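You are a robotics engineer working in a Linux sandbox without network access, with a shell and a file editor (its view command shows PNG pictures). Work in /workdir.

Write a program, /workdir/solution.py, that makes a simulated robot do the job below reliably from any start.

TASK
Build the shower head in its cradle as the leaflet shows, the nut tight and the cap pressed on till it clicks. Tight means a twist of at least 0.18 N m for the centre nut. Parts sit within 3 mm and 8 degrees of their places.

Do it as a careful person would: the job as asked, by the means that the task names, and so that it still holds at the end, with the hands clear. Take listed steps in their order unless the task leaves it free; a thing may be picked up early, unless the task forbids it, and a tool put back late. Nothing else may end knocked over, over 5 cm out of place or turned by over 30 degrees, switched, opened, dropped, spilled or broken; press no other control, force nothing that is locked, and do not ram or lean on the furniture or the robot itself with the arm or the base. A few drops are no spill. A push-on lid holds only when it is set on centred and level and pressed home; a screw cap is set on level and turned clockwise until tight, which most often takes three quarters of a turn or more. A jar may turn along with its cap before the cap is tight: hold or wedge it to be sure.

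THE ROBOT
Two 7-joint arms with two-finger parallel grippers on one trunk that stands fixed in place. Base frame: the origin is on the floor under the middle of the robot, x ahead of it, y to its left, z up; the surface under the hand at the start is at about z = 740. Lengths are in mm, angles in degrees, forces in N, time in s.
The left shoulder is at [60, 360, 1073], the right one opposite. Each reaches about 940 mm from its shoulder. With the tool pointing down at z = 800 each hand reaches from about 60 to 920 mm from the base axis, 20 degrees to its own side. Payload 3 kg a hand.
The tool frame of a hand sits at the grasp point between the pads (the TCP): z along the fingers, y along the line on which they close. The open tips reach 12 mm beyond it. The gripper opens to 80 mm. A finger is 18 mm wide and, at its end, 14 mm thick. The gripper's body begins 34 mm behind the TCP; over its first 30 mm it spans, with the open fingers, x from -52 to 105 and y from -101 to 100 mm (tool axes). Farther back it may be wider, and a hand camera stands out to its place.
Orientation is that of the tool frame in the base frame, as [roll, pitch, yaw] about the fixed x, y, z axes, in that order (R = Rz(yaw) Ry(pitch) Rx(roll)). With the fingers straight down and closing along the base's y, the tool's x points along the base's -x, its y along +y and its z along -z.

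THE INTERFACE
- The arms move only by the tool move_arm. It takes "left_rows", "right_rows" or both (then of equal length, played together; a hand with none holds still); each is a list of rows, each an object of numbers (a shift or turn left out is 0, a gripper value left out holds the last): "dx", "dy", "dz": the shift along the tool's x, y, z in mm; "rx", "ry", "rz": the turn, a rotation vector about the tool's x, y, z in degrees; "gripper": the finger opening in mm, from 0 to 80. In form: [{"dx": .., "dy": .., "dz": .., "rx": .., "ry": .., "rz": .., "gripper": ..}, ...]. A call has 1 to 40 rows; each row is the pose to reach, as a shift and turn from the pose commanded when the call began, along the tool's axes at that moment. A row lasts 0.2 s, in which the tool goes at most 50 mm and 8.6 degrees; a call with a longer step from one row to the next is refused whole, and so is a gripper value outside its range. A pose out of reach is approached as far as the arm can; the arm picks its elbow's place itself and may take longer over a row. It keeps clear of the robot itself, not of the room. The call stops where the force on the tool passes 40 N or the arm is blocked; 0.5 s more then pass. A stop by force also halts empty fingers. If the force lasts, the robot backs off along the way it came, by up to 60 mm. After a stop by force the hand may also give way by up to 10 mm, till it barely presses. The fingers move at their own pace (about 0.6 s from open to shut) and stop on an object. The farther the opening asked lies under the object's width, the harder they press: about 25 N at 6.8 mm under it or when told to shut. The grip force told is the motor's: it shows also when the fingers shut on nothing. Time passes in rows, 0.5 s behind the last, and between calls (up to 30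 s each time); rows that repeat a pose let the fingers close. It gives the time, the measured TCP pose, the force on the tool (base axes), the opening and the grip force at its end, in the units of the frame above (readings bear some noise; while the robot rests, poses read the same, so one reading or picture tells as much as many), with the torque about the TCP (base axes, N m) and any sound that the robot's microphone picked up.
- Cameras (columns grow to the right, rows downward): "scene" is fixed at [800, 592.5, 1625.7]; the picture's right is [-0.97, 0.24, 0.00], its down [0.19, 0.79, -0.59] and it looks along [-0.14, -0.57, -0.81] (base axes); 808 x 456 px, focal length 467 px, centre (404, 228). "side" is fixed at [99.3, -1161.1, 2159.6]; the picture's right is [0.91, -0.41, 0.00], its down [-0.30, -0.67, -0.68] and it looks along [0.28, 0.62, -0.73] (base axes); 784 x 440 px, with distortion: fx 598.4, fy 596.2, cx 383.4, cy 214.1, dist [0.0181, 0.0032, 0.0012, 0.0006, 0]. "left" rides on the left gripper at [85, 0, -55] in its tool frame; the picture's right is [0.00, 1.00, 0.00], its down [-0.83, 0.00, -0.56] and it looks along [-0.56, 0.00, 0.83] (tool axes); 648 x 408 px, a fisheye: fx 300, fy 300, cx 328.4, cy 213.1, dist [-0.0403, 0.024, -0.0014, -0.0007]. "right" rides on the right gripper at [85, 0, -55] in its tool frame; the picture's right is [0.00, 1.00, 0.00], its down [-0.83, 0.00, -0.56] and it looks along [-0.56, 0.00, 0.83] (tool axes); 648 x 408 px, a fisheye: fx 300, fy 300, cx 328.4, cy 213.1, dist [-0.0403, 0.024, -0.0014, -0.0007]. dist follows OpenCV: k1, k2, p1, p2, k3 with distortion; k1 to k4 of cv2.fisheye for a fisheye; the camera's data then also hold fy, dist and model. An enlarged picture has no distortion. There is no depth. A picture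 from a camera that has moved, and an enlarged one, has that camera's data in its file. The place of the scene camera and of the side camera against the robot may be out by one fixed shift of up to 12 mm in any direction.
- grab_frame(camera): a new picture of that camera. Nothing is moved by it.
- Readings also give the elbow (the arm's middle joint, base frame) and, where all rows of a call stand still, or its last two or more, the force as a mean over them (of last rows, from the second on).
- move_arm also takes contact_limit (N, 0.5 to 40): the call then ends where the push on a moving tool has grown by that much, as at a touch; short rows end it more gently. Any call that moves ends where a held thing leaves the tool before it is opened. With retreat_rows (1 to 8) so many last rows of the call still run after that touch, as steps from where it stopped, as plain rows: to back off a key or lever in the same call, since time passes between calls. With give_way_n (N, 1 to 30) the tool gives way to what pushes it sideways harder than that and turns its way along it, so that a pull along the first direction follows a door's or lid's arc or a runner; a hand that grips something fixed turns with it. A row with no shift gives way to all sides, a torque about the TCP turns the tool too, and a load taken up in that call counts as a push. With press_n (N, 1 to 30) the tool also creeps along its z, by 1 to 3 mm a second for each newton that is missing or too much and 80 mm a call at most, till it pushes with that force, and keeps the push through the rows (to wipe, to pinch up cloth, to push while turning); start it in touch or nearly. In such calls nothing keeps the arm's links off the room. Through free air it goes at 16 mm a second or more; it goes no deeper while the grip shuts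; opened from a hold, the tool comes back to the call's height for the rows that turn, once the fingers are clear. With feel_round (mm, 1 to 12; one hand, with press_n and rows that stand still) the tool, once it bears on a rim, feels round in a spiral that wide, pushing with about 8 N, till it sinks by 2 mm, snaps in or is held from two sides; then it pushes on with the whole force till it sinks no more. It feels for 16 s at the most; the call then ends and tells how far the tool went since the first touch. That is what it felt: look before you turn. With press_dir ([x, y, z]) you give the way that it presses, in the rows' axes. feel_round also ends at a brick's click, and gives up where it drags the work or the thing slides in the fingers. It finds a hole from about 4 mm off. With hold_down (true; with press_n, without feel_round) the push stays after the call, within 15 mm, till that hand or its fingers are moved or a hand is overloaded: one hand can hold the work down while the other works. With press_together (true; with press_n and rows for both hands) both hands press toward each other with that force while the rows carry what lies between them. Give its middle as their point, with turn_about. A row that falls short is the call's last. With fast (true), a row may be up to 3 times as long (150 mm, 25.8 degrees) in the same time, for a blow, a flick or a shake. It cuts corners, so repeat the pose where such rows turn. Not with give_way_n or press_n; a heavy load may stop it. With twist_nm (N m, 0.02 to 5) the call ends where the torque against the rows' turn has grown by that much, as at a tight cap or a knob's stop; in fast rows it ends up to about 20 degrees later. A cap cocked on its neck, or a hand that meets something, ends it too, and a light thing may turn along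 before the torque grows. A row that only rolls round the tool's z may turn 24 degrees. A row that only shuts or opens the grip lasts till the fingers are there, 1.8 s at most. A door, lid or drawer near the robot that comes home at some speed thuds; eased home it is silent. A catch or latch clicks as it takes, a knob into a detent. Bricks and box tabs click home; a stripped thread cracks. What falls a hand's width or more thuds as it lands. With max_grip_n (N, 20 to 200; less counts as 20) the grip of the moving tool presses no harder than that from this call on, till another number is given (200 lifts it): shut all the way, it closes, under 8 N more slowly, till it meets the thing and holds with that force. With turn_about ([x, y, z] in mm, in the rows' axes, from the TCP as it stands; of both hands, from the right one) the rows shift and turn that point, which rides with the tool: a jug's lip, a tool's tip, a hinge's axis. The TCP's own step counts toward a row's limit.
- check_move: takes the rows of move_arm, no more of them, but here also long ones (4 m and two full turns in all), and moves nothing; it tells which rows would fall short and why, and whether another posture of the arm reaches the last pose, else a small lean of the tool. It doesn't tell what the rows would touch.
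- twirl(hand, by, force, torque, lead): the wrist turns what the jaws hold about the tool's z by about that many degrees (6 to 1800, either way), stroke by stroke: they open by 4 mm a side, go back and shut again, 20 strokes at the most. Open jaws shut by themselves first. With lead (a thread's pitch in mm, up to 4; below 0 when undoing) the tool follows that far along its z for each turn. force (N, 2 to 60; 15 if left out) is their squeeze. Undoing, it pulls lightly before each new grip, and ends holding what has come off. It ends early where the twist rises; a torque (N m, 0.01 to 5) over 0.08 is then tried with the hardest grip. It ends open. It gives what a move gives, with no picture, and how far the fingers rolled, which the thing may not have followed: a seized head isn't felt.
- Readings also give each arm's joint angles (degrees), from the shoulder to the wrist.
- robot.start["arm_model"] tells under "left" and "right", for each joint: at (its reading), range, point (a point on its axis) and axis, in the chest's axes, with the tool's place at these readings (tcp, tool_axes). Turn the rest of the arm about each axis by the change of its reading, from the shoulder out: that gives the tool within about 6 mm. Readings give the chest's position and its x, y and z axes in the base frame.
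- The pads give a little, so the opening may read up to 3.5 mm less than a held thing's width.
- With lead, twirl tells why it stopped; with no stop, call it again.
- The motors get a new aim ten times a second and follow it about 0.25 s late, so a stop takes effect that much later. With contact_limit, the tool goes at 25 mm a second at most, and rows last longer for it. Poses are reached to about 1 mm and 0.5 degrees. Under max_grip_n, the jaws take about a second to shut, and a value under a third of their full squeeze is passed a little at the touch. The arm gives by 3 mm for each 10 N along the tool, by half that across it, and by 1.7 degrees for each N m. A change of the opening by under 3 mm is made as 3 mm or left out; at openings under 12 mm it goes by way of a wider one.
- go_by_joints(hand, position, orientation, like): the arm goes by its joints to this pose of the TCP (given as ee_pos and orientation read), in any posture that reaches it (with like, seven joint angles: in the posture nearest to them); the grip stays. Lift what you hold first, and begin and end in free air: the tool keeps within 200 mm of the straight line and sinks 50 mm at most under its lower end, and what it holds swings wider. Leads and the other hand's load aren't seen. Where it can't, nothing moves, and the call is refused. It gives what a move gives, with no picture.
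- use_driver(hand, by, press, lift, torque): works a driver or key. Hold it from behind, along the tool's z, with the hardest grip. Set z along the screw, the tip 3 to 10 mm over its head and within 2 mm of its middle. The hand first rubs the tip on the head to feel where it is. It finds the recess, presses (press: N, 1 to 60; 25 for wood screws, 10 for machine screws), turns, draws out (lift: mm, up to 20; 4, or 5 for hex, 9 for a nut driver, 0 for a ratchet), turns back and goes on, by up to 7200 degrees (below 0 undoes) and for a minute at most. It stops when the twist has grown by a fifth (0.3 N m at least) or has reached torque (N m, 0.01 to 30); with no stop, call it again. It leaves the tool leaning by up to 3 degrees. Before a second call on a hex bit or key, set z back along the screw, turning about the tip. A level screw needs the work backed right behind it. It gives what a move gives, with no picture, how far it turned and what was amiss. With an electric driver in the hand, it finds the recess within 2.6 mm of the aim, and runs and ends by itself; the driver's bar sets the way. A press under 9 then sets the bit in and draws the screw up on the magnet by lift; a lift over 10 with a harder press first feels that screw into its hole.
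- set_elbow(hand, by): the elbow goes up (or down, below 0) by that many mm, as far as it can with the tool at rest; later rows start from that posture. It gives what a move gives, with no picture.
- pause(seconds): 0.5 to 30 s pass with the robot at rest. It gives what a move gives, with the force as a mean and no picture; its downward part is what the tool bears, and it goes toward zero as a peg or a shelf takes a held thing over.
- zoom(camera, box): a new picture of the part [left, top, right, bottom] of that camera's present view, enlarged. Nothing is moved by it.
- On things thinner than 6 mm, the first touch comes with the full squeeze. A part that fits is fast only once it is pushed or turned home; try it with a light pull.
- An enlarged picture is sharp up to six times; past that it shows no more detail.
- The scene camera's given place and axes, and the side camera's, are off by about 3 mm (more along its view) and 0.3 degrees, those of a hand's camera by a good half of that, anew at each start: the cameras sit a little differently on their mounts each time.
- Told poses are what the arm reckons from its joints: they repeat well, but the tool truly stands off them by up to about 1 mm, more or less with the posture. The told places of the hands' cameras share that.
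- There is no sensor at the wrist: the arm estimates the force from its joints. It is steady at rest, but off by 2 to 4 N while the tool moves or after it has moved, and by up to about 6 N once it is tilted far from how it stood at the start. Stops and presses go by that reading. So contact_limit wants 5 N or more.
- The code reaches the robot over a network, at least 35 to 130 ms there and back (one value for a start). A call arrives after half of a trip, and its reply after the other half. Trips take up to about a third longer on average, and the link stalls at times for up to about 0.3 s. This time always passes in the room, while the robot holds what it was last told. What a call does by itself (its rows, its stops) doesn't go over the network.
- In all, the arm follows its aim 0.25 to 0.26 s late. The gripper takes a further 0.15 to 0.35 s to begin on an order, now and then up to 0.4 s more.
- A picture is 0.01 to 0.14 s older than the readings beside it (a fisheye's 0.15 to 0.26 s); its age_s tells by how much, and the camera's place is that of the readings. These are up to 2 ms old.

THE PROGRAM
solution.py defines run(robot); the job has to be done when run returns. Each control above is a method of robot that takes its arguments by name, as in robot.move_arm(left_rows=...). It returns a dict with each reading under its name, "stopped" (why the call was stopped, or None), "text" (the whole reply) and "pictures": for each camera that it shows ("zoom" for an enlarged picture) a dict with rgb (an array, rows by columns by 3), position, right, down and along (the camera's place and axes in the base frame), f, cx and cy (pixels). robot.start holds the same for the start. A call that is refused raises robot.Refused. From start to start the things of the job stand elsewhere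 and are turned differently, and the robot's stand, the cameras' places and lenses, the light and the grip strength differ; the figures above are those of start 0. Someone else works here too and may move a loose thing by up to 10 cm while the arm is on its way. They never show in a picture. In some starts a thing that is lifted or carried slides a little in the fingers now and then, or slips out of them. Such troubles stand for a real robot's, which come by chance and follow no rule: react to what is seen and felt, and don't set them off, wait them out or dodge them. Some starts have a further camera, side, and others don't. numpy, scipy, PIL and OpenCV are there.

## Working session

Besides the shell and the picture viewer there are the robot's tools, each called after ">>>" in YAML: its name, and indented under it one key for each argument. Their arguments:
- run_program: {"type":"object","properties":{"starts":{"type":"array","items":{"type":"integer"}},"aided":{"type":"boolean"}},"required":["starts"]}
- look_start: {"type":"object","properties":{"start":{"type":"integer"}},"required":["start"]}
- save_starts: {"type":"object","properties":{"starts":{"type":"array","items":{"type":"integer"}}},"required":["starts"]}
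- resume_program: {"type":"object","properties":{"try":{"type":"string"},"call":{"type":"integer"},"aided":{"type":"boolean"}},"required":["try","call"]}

Start 0 reads:
t: 0.0
left_ee_pos: [496.1, 212.1, 1075.1]
left_orientation: [180.0, 0.0, -180.0]
left_wrist_force: [0.0, 0.0, 0.0]
left_wrist_torque: [0.0, 0.0, 0.0]
left_gripper_width: 80.0
left_grasp_force: 0.0
left_joint angles: [9.4, -15.2, 8.8, 134.6, 2.7, 60.5, 16.6]
left_elbow: [53.9, 347.9, 1399.1]
right_ee_pos: [466.6, -274.2, 1041.2]
right_orientation: [179.9, -0.1, 179.8]
right_wrist_force: [0.0, 0.0, 0.0]
right_wrist_torque: [0.0, 0.0, 0.0]
right_gripper_width: 80.0
right_grasp_force: 0.1
right_joint angles: [5.4, -21.0, 6.3, 145.3, 2.8, 55.7, 9.8]
right_elbow: [22.9, -354.0, 1396.9]
chest position: [0.1, 0.1, 1073.1]
chest axes: [[1.0, 0.0, 0.0], [0.0, 1.0, 0.0], [0.0, 0.0, 1.0]]
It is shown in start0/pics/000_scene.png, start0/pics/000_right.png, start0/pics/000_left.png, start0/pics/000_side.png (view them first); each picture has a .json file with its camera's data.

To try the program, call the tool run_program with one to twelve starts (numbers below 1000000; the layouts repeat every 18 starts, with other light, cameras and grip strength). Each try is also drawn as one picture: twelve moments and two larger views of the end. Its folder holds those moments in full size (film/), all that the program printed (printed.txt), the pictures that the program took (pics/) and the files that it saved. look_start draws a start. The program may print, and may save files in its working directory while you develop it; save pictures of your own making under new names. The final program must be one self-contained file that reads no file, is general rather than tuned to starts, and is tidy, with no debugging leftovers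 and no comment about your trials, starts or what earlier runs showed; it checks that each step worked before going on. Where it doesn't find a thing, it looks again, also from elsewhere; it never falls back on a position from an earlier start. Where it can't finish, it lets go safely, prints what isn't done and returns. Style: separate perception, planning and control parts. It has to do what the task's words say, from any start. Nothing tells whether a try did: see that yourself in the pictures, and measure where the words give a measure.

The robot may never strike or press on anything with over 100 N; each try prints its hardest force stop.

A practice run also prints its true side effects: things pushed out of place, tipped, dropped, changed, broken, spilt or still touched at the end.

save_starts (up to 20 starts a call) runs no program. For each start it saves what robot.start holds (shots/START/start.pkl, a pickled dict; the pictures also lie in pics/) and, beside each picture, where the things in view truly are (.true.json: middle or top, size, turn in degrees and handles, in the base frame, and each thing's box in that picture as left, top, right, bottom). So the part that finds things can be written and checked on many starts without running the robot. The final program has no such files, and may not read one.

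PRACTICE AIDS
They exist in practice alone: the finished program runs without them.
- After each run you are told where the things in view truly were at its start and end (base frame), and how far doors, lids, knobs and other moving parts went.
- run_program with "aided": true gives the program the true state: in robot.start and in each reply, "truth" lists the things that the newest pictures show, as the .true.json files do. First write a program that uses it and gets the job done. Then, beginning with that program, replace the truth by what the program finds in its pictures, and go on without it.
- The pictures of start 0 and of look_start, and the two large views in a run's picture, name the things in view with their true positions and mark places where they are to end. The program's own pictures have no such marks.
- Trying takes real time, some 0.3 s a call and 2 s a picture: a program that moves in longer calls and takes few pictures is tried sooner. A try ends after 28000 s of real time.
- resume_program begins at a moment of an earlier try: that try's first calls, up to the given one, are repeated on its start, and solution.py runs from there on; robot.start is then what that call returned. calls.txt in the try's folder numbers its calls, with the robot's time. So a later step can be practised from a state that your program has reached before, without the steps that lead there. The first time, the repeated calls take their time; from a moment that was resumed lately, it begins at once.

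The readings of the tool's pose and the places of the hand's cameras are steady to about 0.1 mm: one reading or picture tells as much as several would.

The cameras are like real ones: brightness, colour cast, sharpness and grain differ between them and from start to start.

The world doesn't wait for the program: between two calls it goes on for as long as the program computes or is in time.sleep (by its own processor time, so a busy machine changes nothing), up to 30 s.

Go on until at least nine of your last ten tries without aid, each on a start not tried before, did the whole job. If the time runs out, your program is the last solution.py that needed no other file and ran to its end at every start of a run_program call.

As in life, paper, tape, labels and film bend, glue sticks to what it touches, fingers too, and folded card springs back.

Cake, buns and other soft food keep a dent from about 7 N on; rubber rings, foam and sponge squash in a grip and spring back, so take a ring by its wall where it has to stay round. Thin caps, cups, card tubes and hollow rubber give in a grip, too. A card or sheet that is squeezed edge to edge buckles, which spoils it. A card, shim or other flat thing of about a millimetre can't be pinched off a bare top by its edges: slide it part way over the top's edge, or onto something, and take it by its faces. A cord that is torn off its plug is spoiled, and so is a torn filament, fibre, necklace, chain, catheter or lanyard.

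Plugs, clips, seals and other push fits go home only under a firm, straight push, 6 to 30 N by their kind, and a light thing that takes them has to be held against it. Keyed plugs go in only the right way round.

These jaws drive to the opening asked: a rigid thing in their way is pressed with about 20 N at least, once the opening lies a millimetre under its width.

```bash
cd /workdir; ls -laR . | head -50; for f in start0/pics/*.json; do echo $f; cat $f; echo; done; nproc; free -g; python3 -V; pip list 2>/dev/null
```

```text
.:
total 16
drwxr-xr-x  4 agent agent 4096 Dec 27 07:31 .
drwxr-xr-x 22 root  root  4096 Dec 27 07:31 ..
drwxr-xr-x  2 agent agent 4096 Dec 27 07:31 pics
drwxr-xr-x  3 agent agent 4096 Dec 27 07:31 start0

./pics:
total 8
drwxr-xr-x 2 agent agent 4096 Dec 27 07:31 .
drwxr-xr-x 4 agent agent 4096 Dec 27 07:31 ..

./start0:
total 12
drwxr-xr-x 3 agent agent 4096 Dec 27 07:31 .
drwxr-xr-x 4 agent agent 4096 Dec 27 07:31 ..
drwxr-xr-x 2 agent agent 4096 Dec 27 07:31 pics

./start0/pics:
total 1712
drwxr-xr-x 2 agent agent   4096 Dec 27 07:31 .
drwxr-xr-x 3 agent agent   4096 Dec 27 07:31 ..
-rw-r--r-- 1 agent agent    269 Jan  1  1970 000_left.json
-rw-r--r-- 1 agent agent 397823 Jan  1  1970 000_left.png
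-rw-r--r-- 1 agent agent    264 Jan  1  1970 000_right.json
-rw-r--r-- 1 agent agent 381993 Jan  1  1970 000_right.png
-rw-r--r-- 1 agent agent    196 Jan  1  1970 000_scene.json
-rw-r--r-- 1 agent agent 464776 Jan  1  1970 000_scene.png
-rw-r--r-- 1 agent agent    273 Jan  1  1970 000_side.json
-rw-r--r-- 1 agent agent 472914 Jan  1  1970 000_side.png
start0/pics/000_left.json
{"position": [410.3, 211.1, 1130.1], "right": [0.0001, 1.0, 0.0006], "down": [0.8275, -0.0004, 0.5614], "along": [0.5614, 0.0004, -0.8275], "f": 300.0, "cx": 328.4, "cy": 213.1, "fy": 300.0, "dist": [-0.0403, 0.024, -0.0014, -0.0007], "model": "fisheye", "age_s": 0.24}
start0/pics/000_right.json
{"position": [382.0, -274.2, 1095.9], "right": [0.0034, 1.0, 0.0022], "down": [0.8285, -0.0041, 0.56], "along": [0.56, -0.0, -0.8285], "f": 300.0, "cx": 328.4, "cy": 213.1, "fy": 300.0, "dist": [-0.0403, 0.024, -0.0014, -0.0007], "model": "fisheye", "age_s": 0.18}
start0/pics/000_scene.json
{"position": [800.0, 592.5, 1625.7], "right": [-0.9719, 0.2353, 0.0], "down": [0.1902, 0.7856, -0.5888], "along": [-0.1386, -0.5723, -0.8083], "f": 466.8, "cx": 404.0, "cy": 228.0, "age_s": 0.102}
start0/pics/000_side.json
{"position": [99.3, -1161.1, 2159.6], "right": [0.9125, -0.409, 0.0], "down": [-0.3003, -0.6701, -0.6788], "along": [0.2776, 0.6194, -0.7343], "f": 598.4, "cx": 383.4, "cy": 214.1, "fy": 596.2, "dist": [0.0181, 0.0032, 0.0012, 0.0006, 0], "model": "radial", "age_s": 0.068}
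2
               total        used        free      shared  buff/cache   available
Mem:               3           0           3           0           0           3
Swap:              0           0           0
Python 3.13.15
```

View /workdir/start0/pics/000_scene.png

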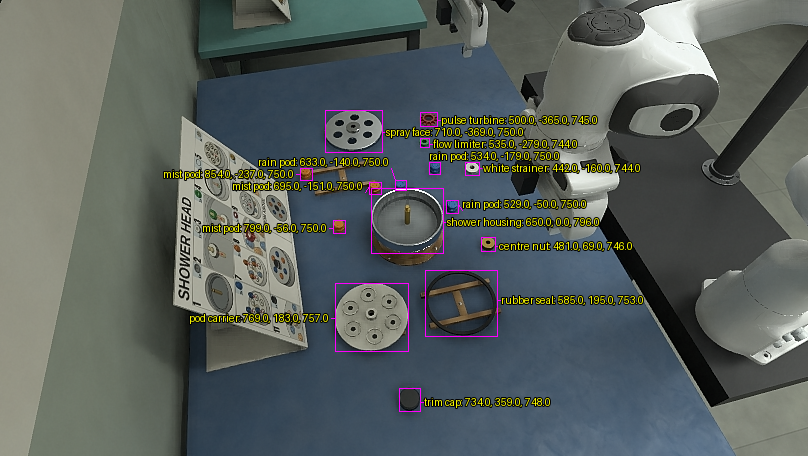

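View /workdir/start0/pics/000_right.png

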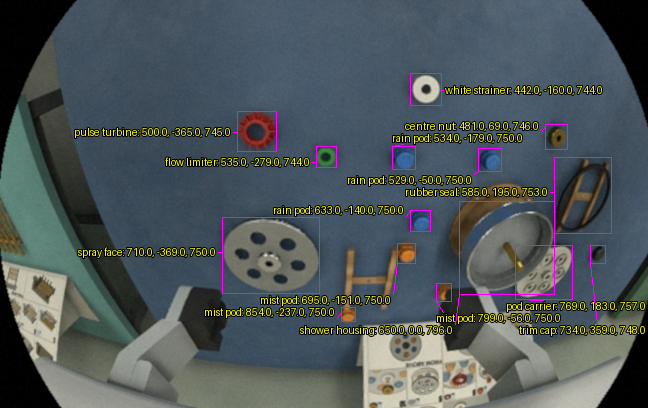

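View /workdir/start0/pics/000_left.png

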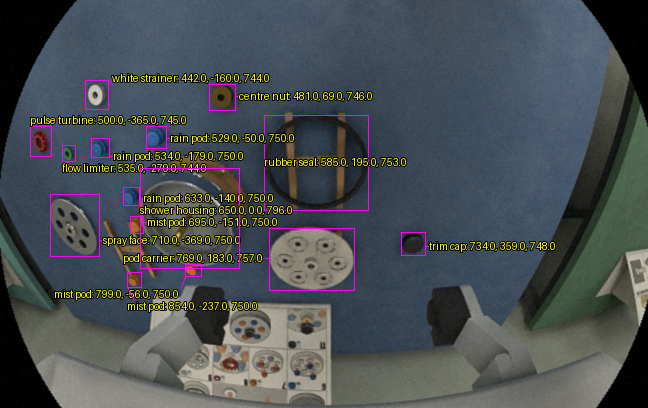

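View /workdir/start0/pics/000_side.png

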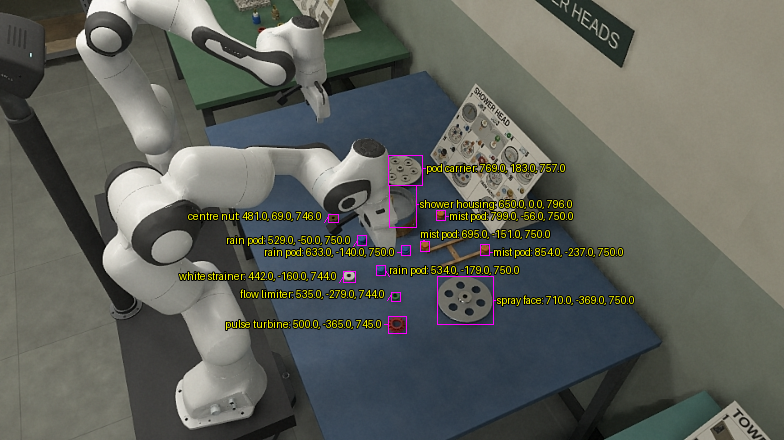

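>>> save_starts:
  starts: [0,1,2,3,4,5,6,7,8,9,10,11,12,13,14,15,16,17]

```text
shots/0: start.pkl, pics/000_scene.true.json, pics/000_right.true.json, pics/000_left.true.json, pics/000_side.true.json
shots/1: start.pkl, pics/000_scene.true.json, pics/000_right.true.json, pics/000_left.true.json, pics/000_side.true.json
shots/2: start.pkl, pics/000_scene.true.json, pics/000_right.true.json, pics/000_left.true.json, pics/000_side.true.json
shots/3: start.pkl, pics/000_scene.true.json, pics/000_right.true.json, pics/000_left.true.json, pics/000_side.true.json
shots/4: start.pkl, pics/000_scene.true.json, pics/000_right.true.json, pics/000_left.true.json, pics/000_side.true.json
shots/5: start.pkl, pics/000_scene.true.json, pics/000_right.true.json, pics/000_left.true.json, pics/000_side.true.json
shots/6: start.pkl, pics/000_scene.true.json, pics/000_right.true.json, pics/000_left.true.json, pics/000_side.true.json
shots/7: start.pkl, pics/000_scene.true.json, pics/000_right.true.json, pics/000_left.true.json, pics/000_side.true.json
shots/8: start.pkl, pics/000_scene.true.json, pics/000_right.true.json, pics/000_left.true.json, pics/000_side.true.json
shots/9: start.pkl, pics/000_scene.true.json, pics/000_right.true.json, pics/000_left.true.json, pics/000_side.true.json
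shots/10: start.pkl, pics/000_scene.true.json, pics/000_right.true.json, pics/000_left.true.json, pics/000_side.true.json
shots/11: start.pkl, pics/000_scene.true.json, pics/000_right.true.json, pics/000_left.true.json, pics/000_side.true.json
shots/12: start.pkl, pics/000_scene.true.json, pics/000_right.true.json, pics/000_left.true.json, pics/000_side.true.json
shots/13: start.pkl, pics/000_scene.true.json, pics/000_right.true.json, pics/000_left.true.json, pics/000_side.true.json
shots/14: start.pkl, pics/000_scene.true.json, pics/000_right.true.json, pics/000_left.true.json, pics/000_side.true.json
shots/15: start.pkl, pics/000_scene.true.json, pics/000_right.true.json, pics/000_left.true.json, pics/000_side.true.json
shots/16: start.pkl, pics/000_scene.true.json, pics/000_right.true.json, pics/000_left.true.json, pics/000_side.true.json
shots/17: start.pkl, pics/000_scene.true.json, pics/000_right.true.json, pics/000_left.true.json, pics/000_side.true.json
```

```bash
cd /workdir; ls shots shots/0 shots/0/pics; cat shots/0/pics/000_scene.true.json; python3 -c "
import pickle
d=pickle.load(open('shots/0/start.pkl','rb'))
for k,v in d.items():
    if k=='pictures':
        for c,p in v.items(): print(c,{a:(b.shape if a=='rgb' else b) for a,b in p.items()})
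    else: print(k,v)
import cv2,scipy,numpy; print(cv2.__version__,scipy.__version__,numpy.__version__)
"; python3 -c "import matplotlib"; python3 -c "import torch"; python3 -c "import sklearn"
```

```text
shots:
0
1
10
11
12
13
14
15
16
17
2
3
4
5
6
7
8
9

shots/0:
pics
start.pkl

shots/0/pics:
000_left.json
000_left.png
000_left.true.json
000_right.json
000_right.png
000_right.true.json
000_scene.json
000_scene.png
000_scene.true.json
000_side.json
000_side.png
000_side.true.json
{"time_s": 0.0, "things": [{"name": "white strainer", "centre": [442.0, -160.0, 744.0], "size": [34.0, 34.0, 9.0], "yaw": -35.0, "tilt": 0, "foot_top_z": [740.0, 749.0], "box": [465, 162, 479, 175]}, {"name": "flow limiter", "centre": [535.0, -279.0, 744.0], "size": [25.0, 25.0, 9.0], "yaw": 124.0, "tilt": 0, "foot_top_z": [740.0, 749.0], "box": [420, 138, 429, 147]}, {"name": "rubber seal", "centre": [585.0, 195.0, 753.0], "size": [146.0, 146.0, 6.0], "yaw": -90.0, "tilt": 0, "foot_top_z": [750.0, 756.0], "box": [425, 270, 497, 336]}, {"name": "pod carrier", "centre": [769.0, 183.0, 757.0], "size": [147.0, 147.0, 15.0], "yaw": 177.0, "tilt": 0, "foot_top_z": [750.0, 765.0], "box": [335, 283, 408, 351]}, {"name": "rain pod", "centre": [633.0, -140.0, 750.0], "size": [28.0, 28.0, 20.0], "yaw": -41.0, "tilt": 0, "foot_top_z": [740.0, 760.0], "box": [395, 180, 406, 190]}, {"name": "mist pod", "centre": [695.0, -151.0, 750.0], "size": [28.0, 28.0, 20.0], "yaw": 25.0, "tilt": 0, "foot_top_z": [740.0, 760.0], "box": [369, 182, 381, 194]}, {"name": "rain pod", "centre": [529.0, -50.0, 750.0], "size": [28.0, 28.0, 20.0], "yaw": -95.0, "tilt": 0, "foot_top_z": [740.0, 760.0], "box": [446, 200, 458, 213]}, {"name": "mist pod", "centre": [799.0, -56.0, 750.0], "size": [28.0, 28.0, 20.0], "yaw": -168.0,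 "tilt": 0, "foot_top_z": [740.0, 760.0], "box": [333, 220, 345, 233]}, {"name": "rain pod", "centre": [534.0, -179.0, 750.0], "size": [28.0, 28.0, 20.0], "yaw": -86.0, "tilt": 0, "foot_top_z": [740.0, 760.0], "box": [429, 162, 440, 174]}, {"name": "mist pod", "centre": [854.0, -237.0, 750.0], "size": [28.0, 28.0, 20.0], "yaw": -92.0, "tilt": 0, "foot_top_z": [740.0, 760.0], "box": [300, 168, 312, 180]}, {"name": "pulse turbine", "centre": [500.0, -365.0, 745.0], "size": [48.0, 48.0, 10.0], "yaw": -149.0, "tilt": 0, "foot_top_z": [740.0, 749.0], "box": [420, 112, 437, 126]}, {"name": "spray face", "centre": [710.0, -369.0, 750.0], "size": [156.0, 156.0, 20.0], "yaw": 166.0, "tilt": 0, "foot_top_z": [740.0, 760.0], "box": [325, 110, 382, 152]}, {"name": "centre nut", "centre": [481.0, 69.0, 746.0], "size": [30.0, 30.0, 12.0], "yaw": -39.0, "tilt": 0, "foot_top_z": [740.0, 752.0], "box": [481, 237, 495, 251]}, {"name": "trim cap", "centre": [734.0, 359.0, 748.0], "size": [38.0, 38.0, 16.0], "yaw": -24.0, "tilt": 0, "foot_top_z": [740.0, 756.0], "box": [399, 388, 420, 411]}, {"name": "shower housing", "centre": [650.0, 0.0, 796.0], "size": [156.0, 156.0, 101.0], "yaw": -90.0, "tilt": 0, "foot_top_z": [745.0, 846.0], "box": [371, 188, 443, 253]}]}stopped None
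text t: 0.0
left_ee_pos: [496.1, 212.1, 1075.1]
left_orientation: [180.0, 0.0, -180.0]
left_wrist_force: [0.0, 0.0, 0.0]
left_wrist_torque: [0.0, 0.0, 0.0]
left_gripper_width: 80.0
left_grasp_force: 0.0
left_joint angles: [9.4, -15.2, 8.8, 134.6, 2.7, 60.5, 16.6]
left_elbow: [53.9, 347.9, 1399.1]
right_ee_pos: [466.6, -274.2, 1041.2]
right_orientation: [179.9, -0.1, 179.8]
right_wrist_force: [0.0, 0.0, 0.0]
right_wrist_torque: [0.0, 0.0, 0.0]
right_gripper_width: 80.0
right_grasp_force: 0.1
right_joint angles: [5.4, -21.0, 6.3, 145.3, 2.8, 55.7, 9.8]
right_elbow: [22.9, -354.0, 1396.9]
chest position: [0.1, 0.1, 1073.1]
chest axes: [[1.0, 0.0, 0.0], [0.0, 1.0, 0.0], [0.0, 0.0, 1.0]]
t 0.0
left_ee_pos [496.1, 212.1, 1075.1]
left_orientation [180.0, 0.0, -180.0]
left_wrist_force [0.0, 0.0, 0.0]
left_wrist_torque [0.0, 0.0, 0.0]
left_gripper_width 80.0
left_grasp_force 0.0
left_joint angles [9.4, -15.2, 8.8, 134.6, 2.7, 60.5, 16.6]
left_elbow [53.9, 347.9, 1399.1]
right_ee_pos [466.6, -274.2, 1041.2]
right_orientation [179.9, -0.1, 179.8]
right_wrist_force [0.0, 0.0, 0.0]
right_wrist_torque [0.0, 0.0, 0.0]
right_gripper_width 80.0
right_grasp_force 0.1
right_joint angles [5.4, -21.0, 6.3, 145.3, 2.8, 55.7, 9.8]
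right_elbow [22.9, -354.0, 1396.9]
chest position [0.1, 0.1, 1073.1]
chest axes [[1.0, 0.0, 0.0], [0.0, 1.0, 0.0], [0.0, 0.0, 1.0]]
scene {'position': array([ 800. ,  592.5, 1625.7]), 'right': array([-0.9719,  0.2353,  0.    ]), 'down': array([ 0.1902,  0.7856, -0.5888]), 'along': array([-0.1386, -0.5723, -0.8083]), 'f': 466.8, 'cx': 404.0, 'cy': 228.0, 'age_s': 0.102, 'rgb': (456, 808, 3)}
right {'position': array([ 382. , -274.2, 1095.9]), 'right': array([0.0034, 1.    , 0.0022]), 'down': array([ 0.8285, -0.0041,  0.56  ]), 'along': array([ 0.56  , -0.    , -0.8285]), 'f': 300.0, 'cx': 328.4, 'cy': 213.1, 'fy': 300.0, 'dist': array([-0.0403,  0.024 , -0.0014, -0.0007]), 'model': 'fisheye', 'age_s': 0.18, 'rgb': (408, 648, 3)}
left {'position': array([ 410.3,  211.1, 1130.1]), 'right': array([1.e-04, 1.e+00, 6.e-04]), 'down': array([ 8.275e-01, -4.000e-04,  5.614e-01]), 'along': array([ 5.614e-01,  4.000e-04, -8.275e-01]), 'f': 300.0, 'cx': 328.4, 'cy': 213.1, 'fy': 300.0, 'dist': array([-0.0403,  0.024 , -0.0014, -0.0007]), 'model': 'fisheye', 'age_s': 0.24, 'rgb': (408, 648, 3)}
side {'position': array([   99.3, -1161.1,  2159.6]), 'right': array([ 0.9125, -0.409 ,  0.    ]), 'down': array([-0.3003, -0.6701, -0.6788]), 'along': array([ 0.2776,  0.6194, -0.7343]), 'f': 598.4, 'cx': 383.4, 'cy': 214.1, 'fy': 596.2, 'dist': array([0.0181, 0.0032, 0.0012, 0.0006, 0.    ]), 'model': 'radial', 'age_s': 0.068, 'rgb': (440, 784, 3)}
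arm_model {'left': {'at': [9.44, -15.21, 8.8, 134.57, 2.68, 60.52, 16.63], 'range': [[-164.0, 164.0], [-99.0, 99.0], [-164.0, 164.0], [6.0, 174.0], [-164.0, 164.0], [-33.0, 179.0], [-209.0, 119.0]], 'point': [[60.0, 360.0, 0.0], [60.0, 360.0, 0.0], [-21.8, 373.6, 304.9], [53.8, 348.2, 326.3], [411.8, 237.3, 208.9], [411.8, 237.3, 208.9], [496.0, 212.1, 101.9]], 'axis': [[0.0, 0.0, -1.0], [0.164, 0.9865, 0.0], [0.2588, -0.043, -0.965], [0.3078, 0.9506, 0.0402], [-0.8339, 0.2492, 0.4925], [0.286, 0.9582, -0.0006], [0.0005, 0.0004, 1.0]], 'slides': [False, False, False, False, False, False, False], 'tcp': [496.0, 212.0, 1.9], 'tool_axes': [[-1.0, -0.0002, 0.0005], [-0.0002, 1.0, -0.0004], [-0.0005, -0.0004, -1.0]]}, 'right': {'at': [5.35, -20.98, 6.32, 145.29, 2.84, 55.7, 9.84], 'range': [[-164.0, 164.0], [-99.0, 99.0], [-164.0, 164.0], [6.0, 174.0], [-164.0, 164.0], [-33.0, 179.0], [-209.0, 119.0]], 'point': [[60.0, -360.0, 0.0], [60.0, -360.0, 0.0], [-52.7, -370.6, 295.0], [22.7, -354.4, 324.4], [380.3, -289.2, 175.5], [380.3, -289.2, 175.5], [466.8, -274.3, 68.3]], 'axis': [[0.0, 0.0, 1.0], [-0.0933, 0.9956, 0.0], [-0.3565, -0.0334, 0.9337], [-0.195, 0.98, -0.0394], [0.8133, 0.1391, -0.565], [-0.1676, 0.9859, 0.0015], [-0.002, 0.0012, -1.0]], 'slides': [False, False, False, False, False, False, False], 'tcp': [466.6, -274.2, -31.7], 'tool_axes': [[-1.0, 0.0034, 0.002], [0.0034, 1.0, 0.0012], [-0.002, 0.0012, -1.0]]}}
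4.12.0 1.16.1 2.3.5Traceback (most recent call last):
  File "<string>", line 1, in <module>
    import matplotlib
ModuleNotFoundError: No module named 'matplotlib'
Traceback (most recent call last):
  File "<string>", line 1, in <module>
    import torch
ModuleNotFoundError: No module named 'torch'
Traceback (most recent call last):
  File "<string>", line 1, in <module>
    import sklearn
ModuleNotFoundError: No module named 'sklearn'
```

```bash
cd /workdir; mkdir -p dev view; cat > dev/mont.py <<'E'
import sys, cv2, numpy as np
def mont(files, cols, out, scale=1.0, label=True):
    ims=[]
    for f in files:
        im=cv2.imread(f) if isinstance(f,str) else f
        if scale!=1: im=cv2.resize(im,None,fx=scale,fy=scale,interpolation=cv2.INTER_AREA if scale<1 else cv2.INTER_CUBIC)
        if label and isinstance(f,str): cv2.putText(im,f[-28:],(3,14),0,0.45,(0,255,255),1)
        ims.append(im)
    h=max(i.shape[0] for i in ims); w=max(i.shape[1] for i in ims)
    rows=(len(ims)+cols-1)//cols
    M=np.zeros((rows*h,cols*w,3),np.uint8)
    for k,i in enumerate(ims):
        M[k//cols*h:k//cols*h+i.shape[0],k%cols*w:k%cols*w+i.shape[1]]=i
    cv2.imwrite(out,M)
if __name__=='__main__':
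    mont(sys.argv[4:],int(sys.argv[2]),sys.argv[1],float(sys.argv[3]))
E
python3 dev/mont.py view/a.png 3 0.8 $(for i in 0 1 2 3 4 5 6 7 8; do echo shots/$i/pics/000_scene.png; done)
python3 dev/mont.py view/b.png 3 0.8 $(for i in 9 10 11 12 13 14 15 16 17; do echo shots/$i/pics/000_scene.png; done)
python3 - <<'E'
import json,pickle
for s in range(18):
    T={}
    for c in ['scene','left','right','side']:
        for t in json.load(open(f'shots/{s}/pics/000_{c}.true.json'))['things']:
            T[(t['name'],tuple(t['centre']))]=t
    d=pickle.load(open(f'shots/{s}/start.pkl','rb'))
    print(s,d['left_ee_pos'],d['right_ee_pos'],d['chest position'],d['pictures']['scene']['position'])
    print('   ',' | '.join(f"{k[0].split()[0][:4]}{k[0].split()[1][:4]} {int(k[1][0])},{int(k[1][1])},{int(k[1][2])} {int(t['yaw'])}" for k,t in sorted(T.items())))
E
```

```text
0 [496.1, 212.1, 1075.1] [466.6, -274.2, 1041.2] [0.1, 0.1, 1073.1] [ 800.   592.5 1625.7]
    centnut 481,69,746 -39 | flowlimi 535,-279,744 124 | mistpod 695,-151,750 25 | mistpod 799,-56,750 -168 | mistpod 854,-237,750 -92 | podcarr 769,183,757 177 | pulsturb 500,-365,745 -149 | rainpod 529,-50,750 -95 | rainpod 534,-179,750 -86 | rainpod 633,-140,750 -41 | rubbseal 585,195,753 -90 | showhous 650,0,796 -90 | spraface 710,-369,750 166 | trimcap 734,359,748 -24 | whitstra 442,-160,744 -35
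1 [545.7, 301.9, 1103.9] [464.5, -233.5, 1088.7] [0.1, 0.0, 1073.1] [  270.8 -1053.9  1690.2]
    flowlimi 862,55,744 107 | mistpod 484,-216,750 -108 | mistpod 521,-97,750 -112 | mistpod 557,-328,750 -21 | podcarr 749,291,759 -90 | pulsturb 889,-362,745 -94 | rainpod 558,-446,750 -66 | rainpod 631,-188,750 95 | rainpod 784,8,750 -40 | rubbseal 585,195,753 -90 | showhous 650,0,796 -90 | spraface 761,-263,758 97 | trimcap 573,379,748 -136 | whitstra 513,79,744 -133
2 [463.5, 242.5, 1025.9] [406.6, -63.6, 1090.8] [-0.1, 0.1, 1073.0] [ 244.  -643.2 1600. ]
    centnut 532,30,746 10 | flowlimi 474,-266,744 49 | mistpod 380,-64,750 -56 | mistpod 732,-63,750 -167 | mistpod 799,35,750 22 | podcarr 629,433,747 -12 | pulsturb 802,-60,745 177 | rainpod 517,-16,750 -180 | rainpod 536,-92,750 87 | rainpod 623,-64,750 2 | rubbseal 585,245,753 -90 | showhous 650,50,796 -90 | spraface 677,-332,750 154 | trimcap 760,338,748 2 | whitstra 446,104,744 -146
3 [580.6, 200.5, 1117.1] [571.0, -234.4, 1072.8] [-0.0, -0.1, 1073.0] [-125.5 -860.4 1619. ]
    centnut 760,334,746 -166 | flowlimi 615,-166,744 70 | mistpod 517,-429,750 17 | mistpod 595,-408,750 124 | mistpod 833,-386,750 -84 | podcarr 765,195,757 -90 | pulsturb 601,-255,745 -149 | rainpod 459,-190,750 -110 | rainpod 462,-309,750 161 | rainpod 538,-127,750 -49 | rubbseal 585,195,753 -90 | showhous 650,0,796 -90 | spraface 676,-229,760 -109 | trimcap 689,332,748 27 | whitstra 819,-40,744 -58
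4 [668.1, 143.1, 1076.9] [496.2, -353.0, 1076.8] [0.2, 0.0, 1072.7] [ 952.1 -863.4 2020.7]
    centnut 628,327,746 142 | flowlimi 490,-136,744 71 | mistpod 409,-145,750 60 | mistpod 569,-474,750 -162 | mistpod 669,-344,750 104 | podcarr 765,95,757 -90 | pulsturb 742,-482,745 -177 | rainpod 543,-335,750 -9 | rainpod 596,-295,750 -92 | rainpod 812,-67,750 -172 | rubbseal 585,95,753 -90 | showhous 650,-100,796 -90 | spraface 820,-436,755 -154 | trimcap 760,-13,748 -2 | whitstra 482,-38,744 130
5 [559.5, 195.7, 1024.1] [576.4, -210.7, 1037.6] [-0.0, 0.1, 1072.8] [ 979.8 -509.5 1762. ]
    centnut 770,346,746 137 | flowlimi 502,-338,744 -59 | mistpod 428,-1,750 149 | mistpod 572,-111,750 -14 | mistpod 852,-37,750 -37 | podcarr 781,185,757 -70 | pulsturb 776,-87,745 -20 | rainpod 452,-139,750 -26 | rainpod 581,-312,750 44 | rainpod 687,-477,750 75 | rubbseal 585,195,753 -90 | showhous 650,0,796 -90 | spraface 829,-368,750 -18 | trimcap 677,440,748 -103 | whitstra 619,-380,744 51
6 [510.3, 173.4, 1037.4] [559.8, -350.6, 1036.8] [0.1, -0.1, 1073.0] [ 707.9  494.3 1633.8]
    centnut 516,267,746 46 | flowlimi 774,-150,744 -10 | mistpod 545,-401,750 159 | mistpod 552,-268,750 10 | mistpod 560,-532,750 -45 | podcarr 765,95,757 -90 | pulsturb 932,-351,745 -95 | rainpod 476,-309,750 81 | rainpod 603,-253,750 -75 | rainpod 636,-335,750 56 | rubbseal 585,95,753 -90 | showhous 650,-100,796 -90 | spraface 749,-472,750 -92 | trimcap 679,249,748 -114 | whitstra 819,-71,744 -149
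7 [552.1, 181.7, 1104.2] [514.0, -203.5, 1081.8] [-0.0, -0.1, 1073.2] [ 907.  -571.3 1797.2]
    centnut 569,392,746 65 | flowlimi 791,-48,744 -75 | mistpod 474,-334,750 177 | mistpod 518,-459,750 -165 | mistpod 637,-261,750 -117 | podcarr 765,195,757 -90 | pulsturb 389,-204,745 75 | rainpod 442,-6,750 60 | rainpod 534,-210,750 138 | rainpod 597,-330,750 -120 | rubbseal 585,195,753 -90 | showhous 650,0,796 -90 | spraface 756,-471,750 63 | trimcap 837,405,748 64 | whitstra 519,-63,744 106
8 [554.6, 249.1, 1057.9] [617.2, -216.1, 1102.5] [-0.0, 0.0, 1073.0] [  131.4 -1154.7  1986.1]
    centnut 620,432,746 -142 | flowlimi 468,-25,744 -134 | mistpod 417,83,750 50 | mistpod 473,118,750 -8 | mistpod 721,-222,750 14 | podcarr 765,295,757 -90 | pulsturb 839,-264,745 -147 | rainpod 575,-184,750 117 | rainpod 630,-203,750 -13 | rainpod 635,-274,750 -92 | rubbseal 585,295,753 -90 | showhous 650,100,796 -90 | spraface 701,-79,755 -90 | trimcap 595,549,748 -133 | whitstra 572,-40,744 -88
9 [530.5, 262.1, 1101.9] [605.8, -199.3, 1097.3] [0.1, -0.0, 1073.1] [ 107.7 -646.6 1501.1]
    centnut 627,256,746 58 | flowlimi 532,-429,744 -172 | mistpod 515,-292,750 -121 | mistpod 564,-214,750 -147 | mistpod 740,-406,750 54 | podcarr 774,188,757 82 | pulsturb 642,-197,745 -46 | rainpod 411,-129,750 154 | rainpod 487,-20,750 -126 | rainpod 522,-356,750 115 | rubbseal 585,145,753 -90 | showhous 650,-50,796 -90 | spraface 774,-270,759 -94 | trimcap 501,260,748 96 | whitstra 646,80,744 -114
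10 [547.0, 128.3, 1080.6] [611.4, -249.0, 1098.7] [0.0, 0.1, 1073.0] [1010.7 -561.8 1703.7]
    centnut 639,318,746 -43 | flowlimi 867,-30,744 -170 | mistpod 336,-258,750 -59 | mistpod 807,-459,750 -131 | mistpod 893,-469,750 14 | podcarr 754,147,756 92 | pulsturb 924,-332,745 -107 | rainpod 377,-339,750 171 | rainpod 490,-15,750 -88 | rainpod 730,-469,750 142 | rubbseal 585,95,753 -90 | showhous 650,-100,796 -90 | spraface 782,-331,757 -97 | trimcap 607,239,748 121 | whitstra 641,101,744 -19
11 [580.0, 242.9, 1030.0] [478.1, -223.6, 1109.6] [-0.0, -0.0, 1072.9] [ 123.5  999.  1645.8]
    centnut 597,335,746 -5 | flowlimi 517,-145,744 -53 | mistpod 478,-319,750 -176 | mistpod 507,-405,750 -70 | mistpod 513,-89,750 123 | podcarr 765,195,757 -90 | pulsturb 694,-360,745 -175 | rainpod 358,-365,750 -128 | rainpod 588,-304,750 -17 | rainpod 613,-210,750 112 | rubbseal 585,198,753 -91 | showhous 650,0,796 -90 | spraface 759,-272,757 28 | trimcap 844,317,748 -60 | whitstra 409,-50,744 -7
12 [501.3, 348.9, 1017.7] [536.6, -135.8, 1038.9] [0.1, 0.1, 1073.0] [ 708.6  657.9 1740.9]
    centnut 838,430,746 -2 | flowlimi 634,43,744 117 | mistpod 482,-63,750 156 | mistpod 578,-408,750 105 | mistpod 725,-401,750 -136 | podcarr 865,195,757 -90 | pulsturb 746,-262,745 -97 | rainpod 633,-100,750 177 | rainpod 662,-157,750 143 | rainpod 880,-48,750 8 | rubbseal 685,195,753 -90 | showhous 750,0,796 -90 | spraface 912,-304,755 20 | trimcap 569,394,748 126 | whitstra 567,55,744 -84
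13 [434.4, 323.1, 1115.0] [627.3, -167.2, 1040.0] [-0.2, 0.0, 1073.1] [ 500.3  898.2 1488.6]
    centnut 531,406,746 -20 | flowlimi 497,93,744 -111 | mistpod 387,-6,750 118 | mistpod 802,96,750 95 | mistpod 821,-64,750 99 | podcarr 765,245,757 -90 | pulsturb 505,-252,745 41 | rainpod 517,-19,750 -93 | rainpod 588,-217,750 161 | rainpod 643,-162,750 -35 | rubbseal 585,245,753 -90 | showhous 650,50,796 -90 | spraface 858,-305,750 91 | trimcap 650,376,748 46 | whitstra 782,20,744 -132
14 [569.0, 322.0, 1056.5] [559.0, -161.7, 1062.1] [-0.1, -0.2, 1072.9] [ 667.8 -924.5 1707.5]
    centnut 704,425,746 -167 | flowlimi 411,39,744 -79 | mistpod 477,-225,750 -57 | mistpod 565,-62,750 112 | mistpod 579,-199,750 -111 | podcarr 765,295,757 -90 | pulsturb 658,-127,745 37 | rainpod 586,-138,750 117 | rainpod 648,-21,750 115 | rainpod 653,-275,750 96 | rubbseal 585,295,753 -90 | showhous 650,100,796 -90 | spraface 796,-156,755 95 | trimcap 814,460,748 -125 | whitstra 474,78,744 1
15 [334.0, 30.5, 1118.5] [425.0, -380.9, 1126.2] [0.1, -0.1, 1073.1] [ 449.7 -913.9 1588.9]
    centnut 820,-38,746 30 | flowlimi 491,-6,744 3 | mistpod 444,-260,750 -36 | mistpod 647,-375,750 62 | mistpod 825,-127,750 -37 | podcarr 536,328,747 -115 | pulsturb 700,-447,745 4 | rainpod 556,-397,750 -103 | rainpod 564,-138,750 -162 | rainpod 674,-261,750 -120 | rubbseal 635,95,753 -90 | spraface 845,-485,754 124 | trimcap 818,280,748 164 | whitstra 845,-405,744 -15
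16 [476.2, 218.9, 1124.5] [541.9, -203.1, 1067.8] [0.1, 0.3, 1073.1] [ 346.7 -899.9 1485.4]
    centnut 530,299,746 19 | flowlimi 858,29,744 -74 | mistpod 560,3,750 57 | mistpod 564,-53,750 -139 | mistpod 831,-55,750 -61 | podcarr 828,179,757 119 | pulsturb 592,-480,745 -73 | rainpod 402,-229,750 148 | rainpod 689,-216,750 -116 | rainpod 793,-172,750 79 | rubbseal 635,145,753 -90 | showhous 700,-50,796 -90 | spraface 757,-491,750 -29 | trimcap 701,340,748 139 | whitstra 585,-294,744 -76
17 [404.3, 69.7, 1090.7] [503.1, -283.3, 1091.7] [0.1, -0.1, 1073.1] [ 531.4  581.6 1653.2]
    centnut 639,290,746 -167 | flowlimi 830,-23,744 65 | mistpod 526,-356,750 -82 | mistpod 616,-175,750 -142 | mistpod 728,-342,750 -2 | podcarr 812,127,757 2 | pulsturb 684,-231,745 -50 | rainpod 560,-284,750 -65 | rainpod 617,-368,750 -22 | rainpod 680,-405,750 -33 | rubbseal 635,145,753 -90 | showhous 700,-50,796 -90 | spraface 869,-374,750 86 | trimcap 740,330,748 61 | whitstra 604,-471,744 143
```

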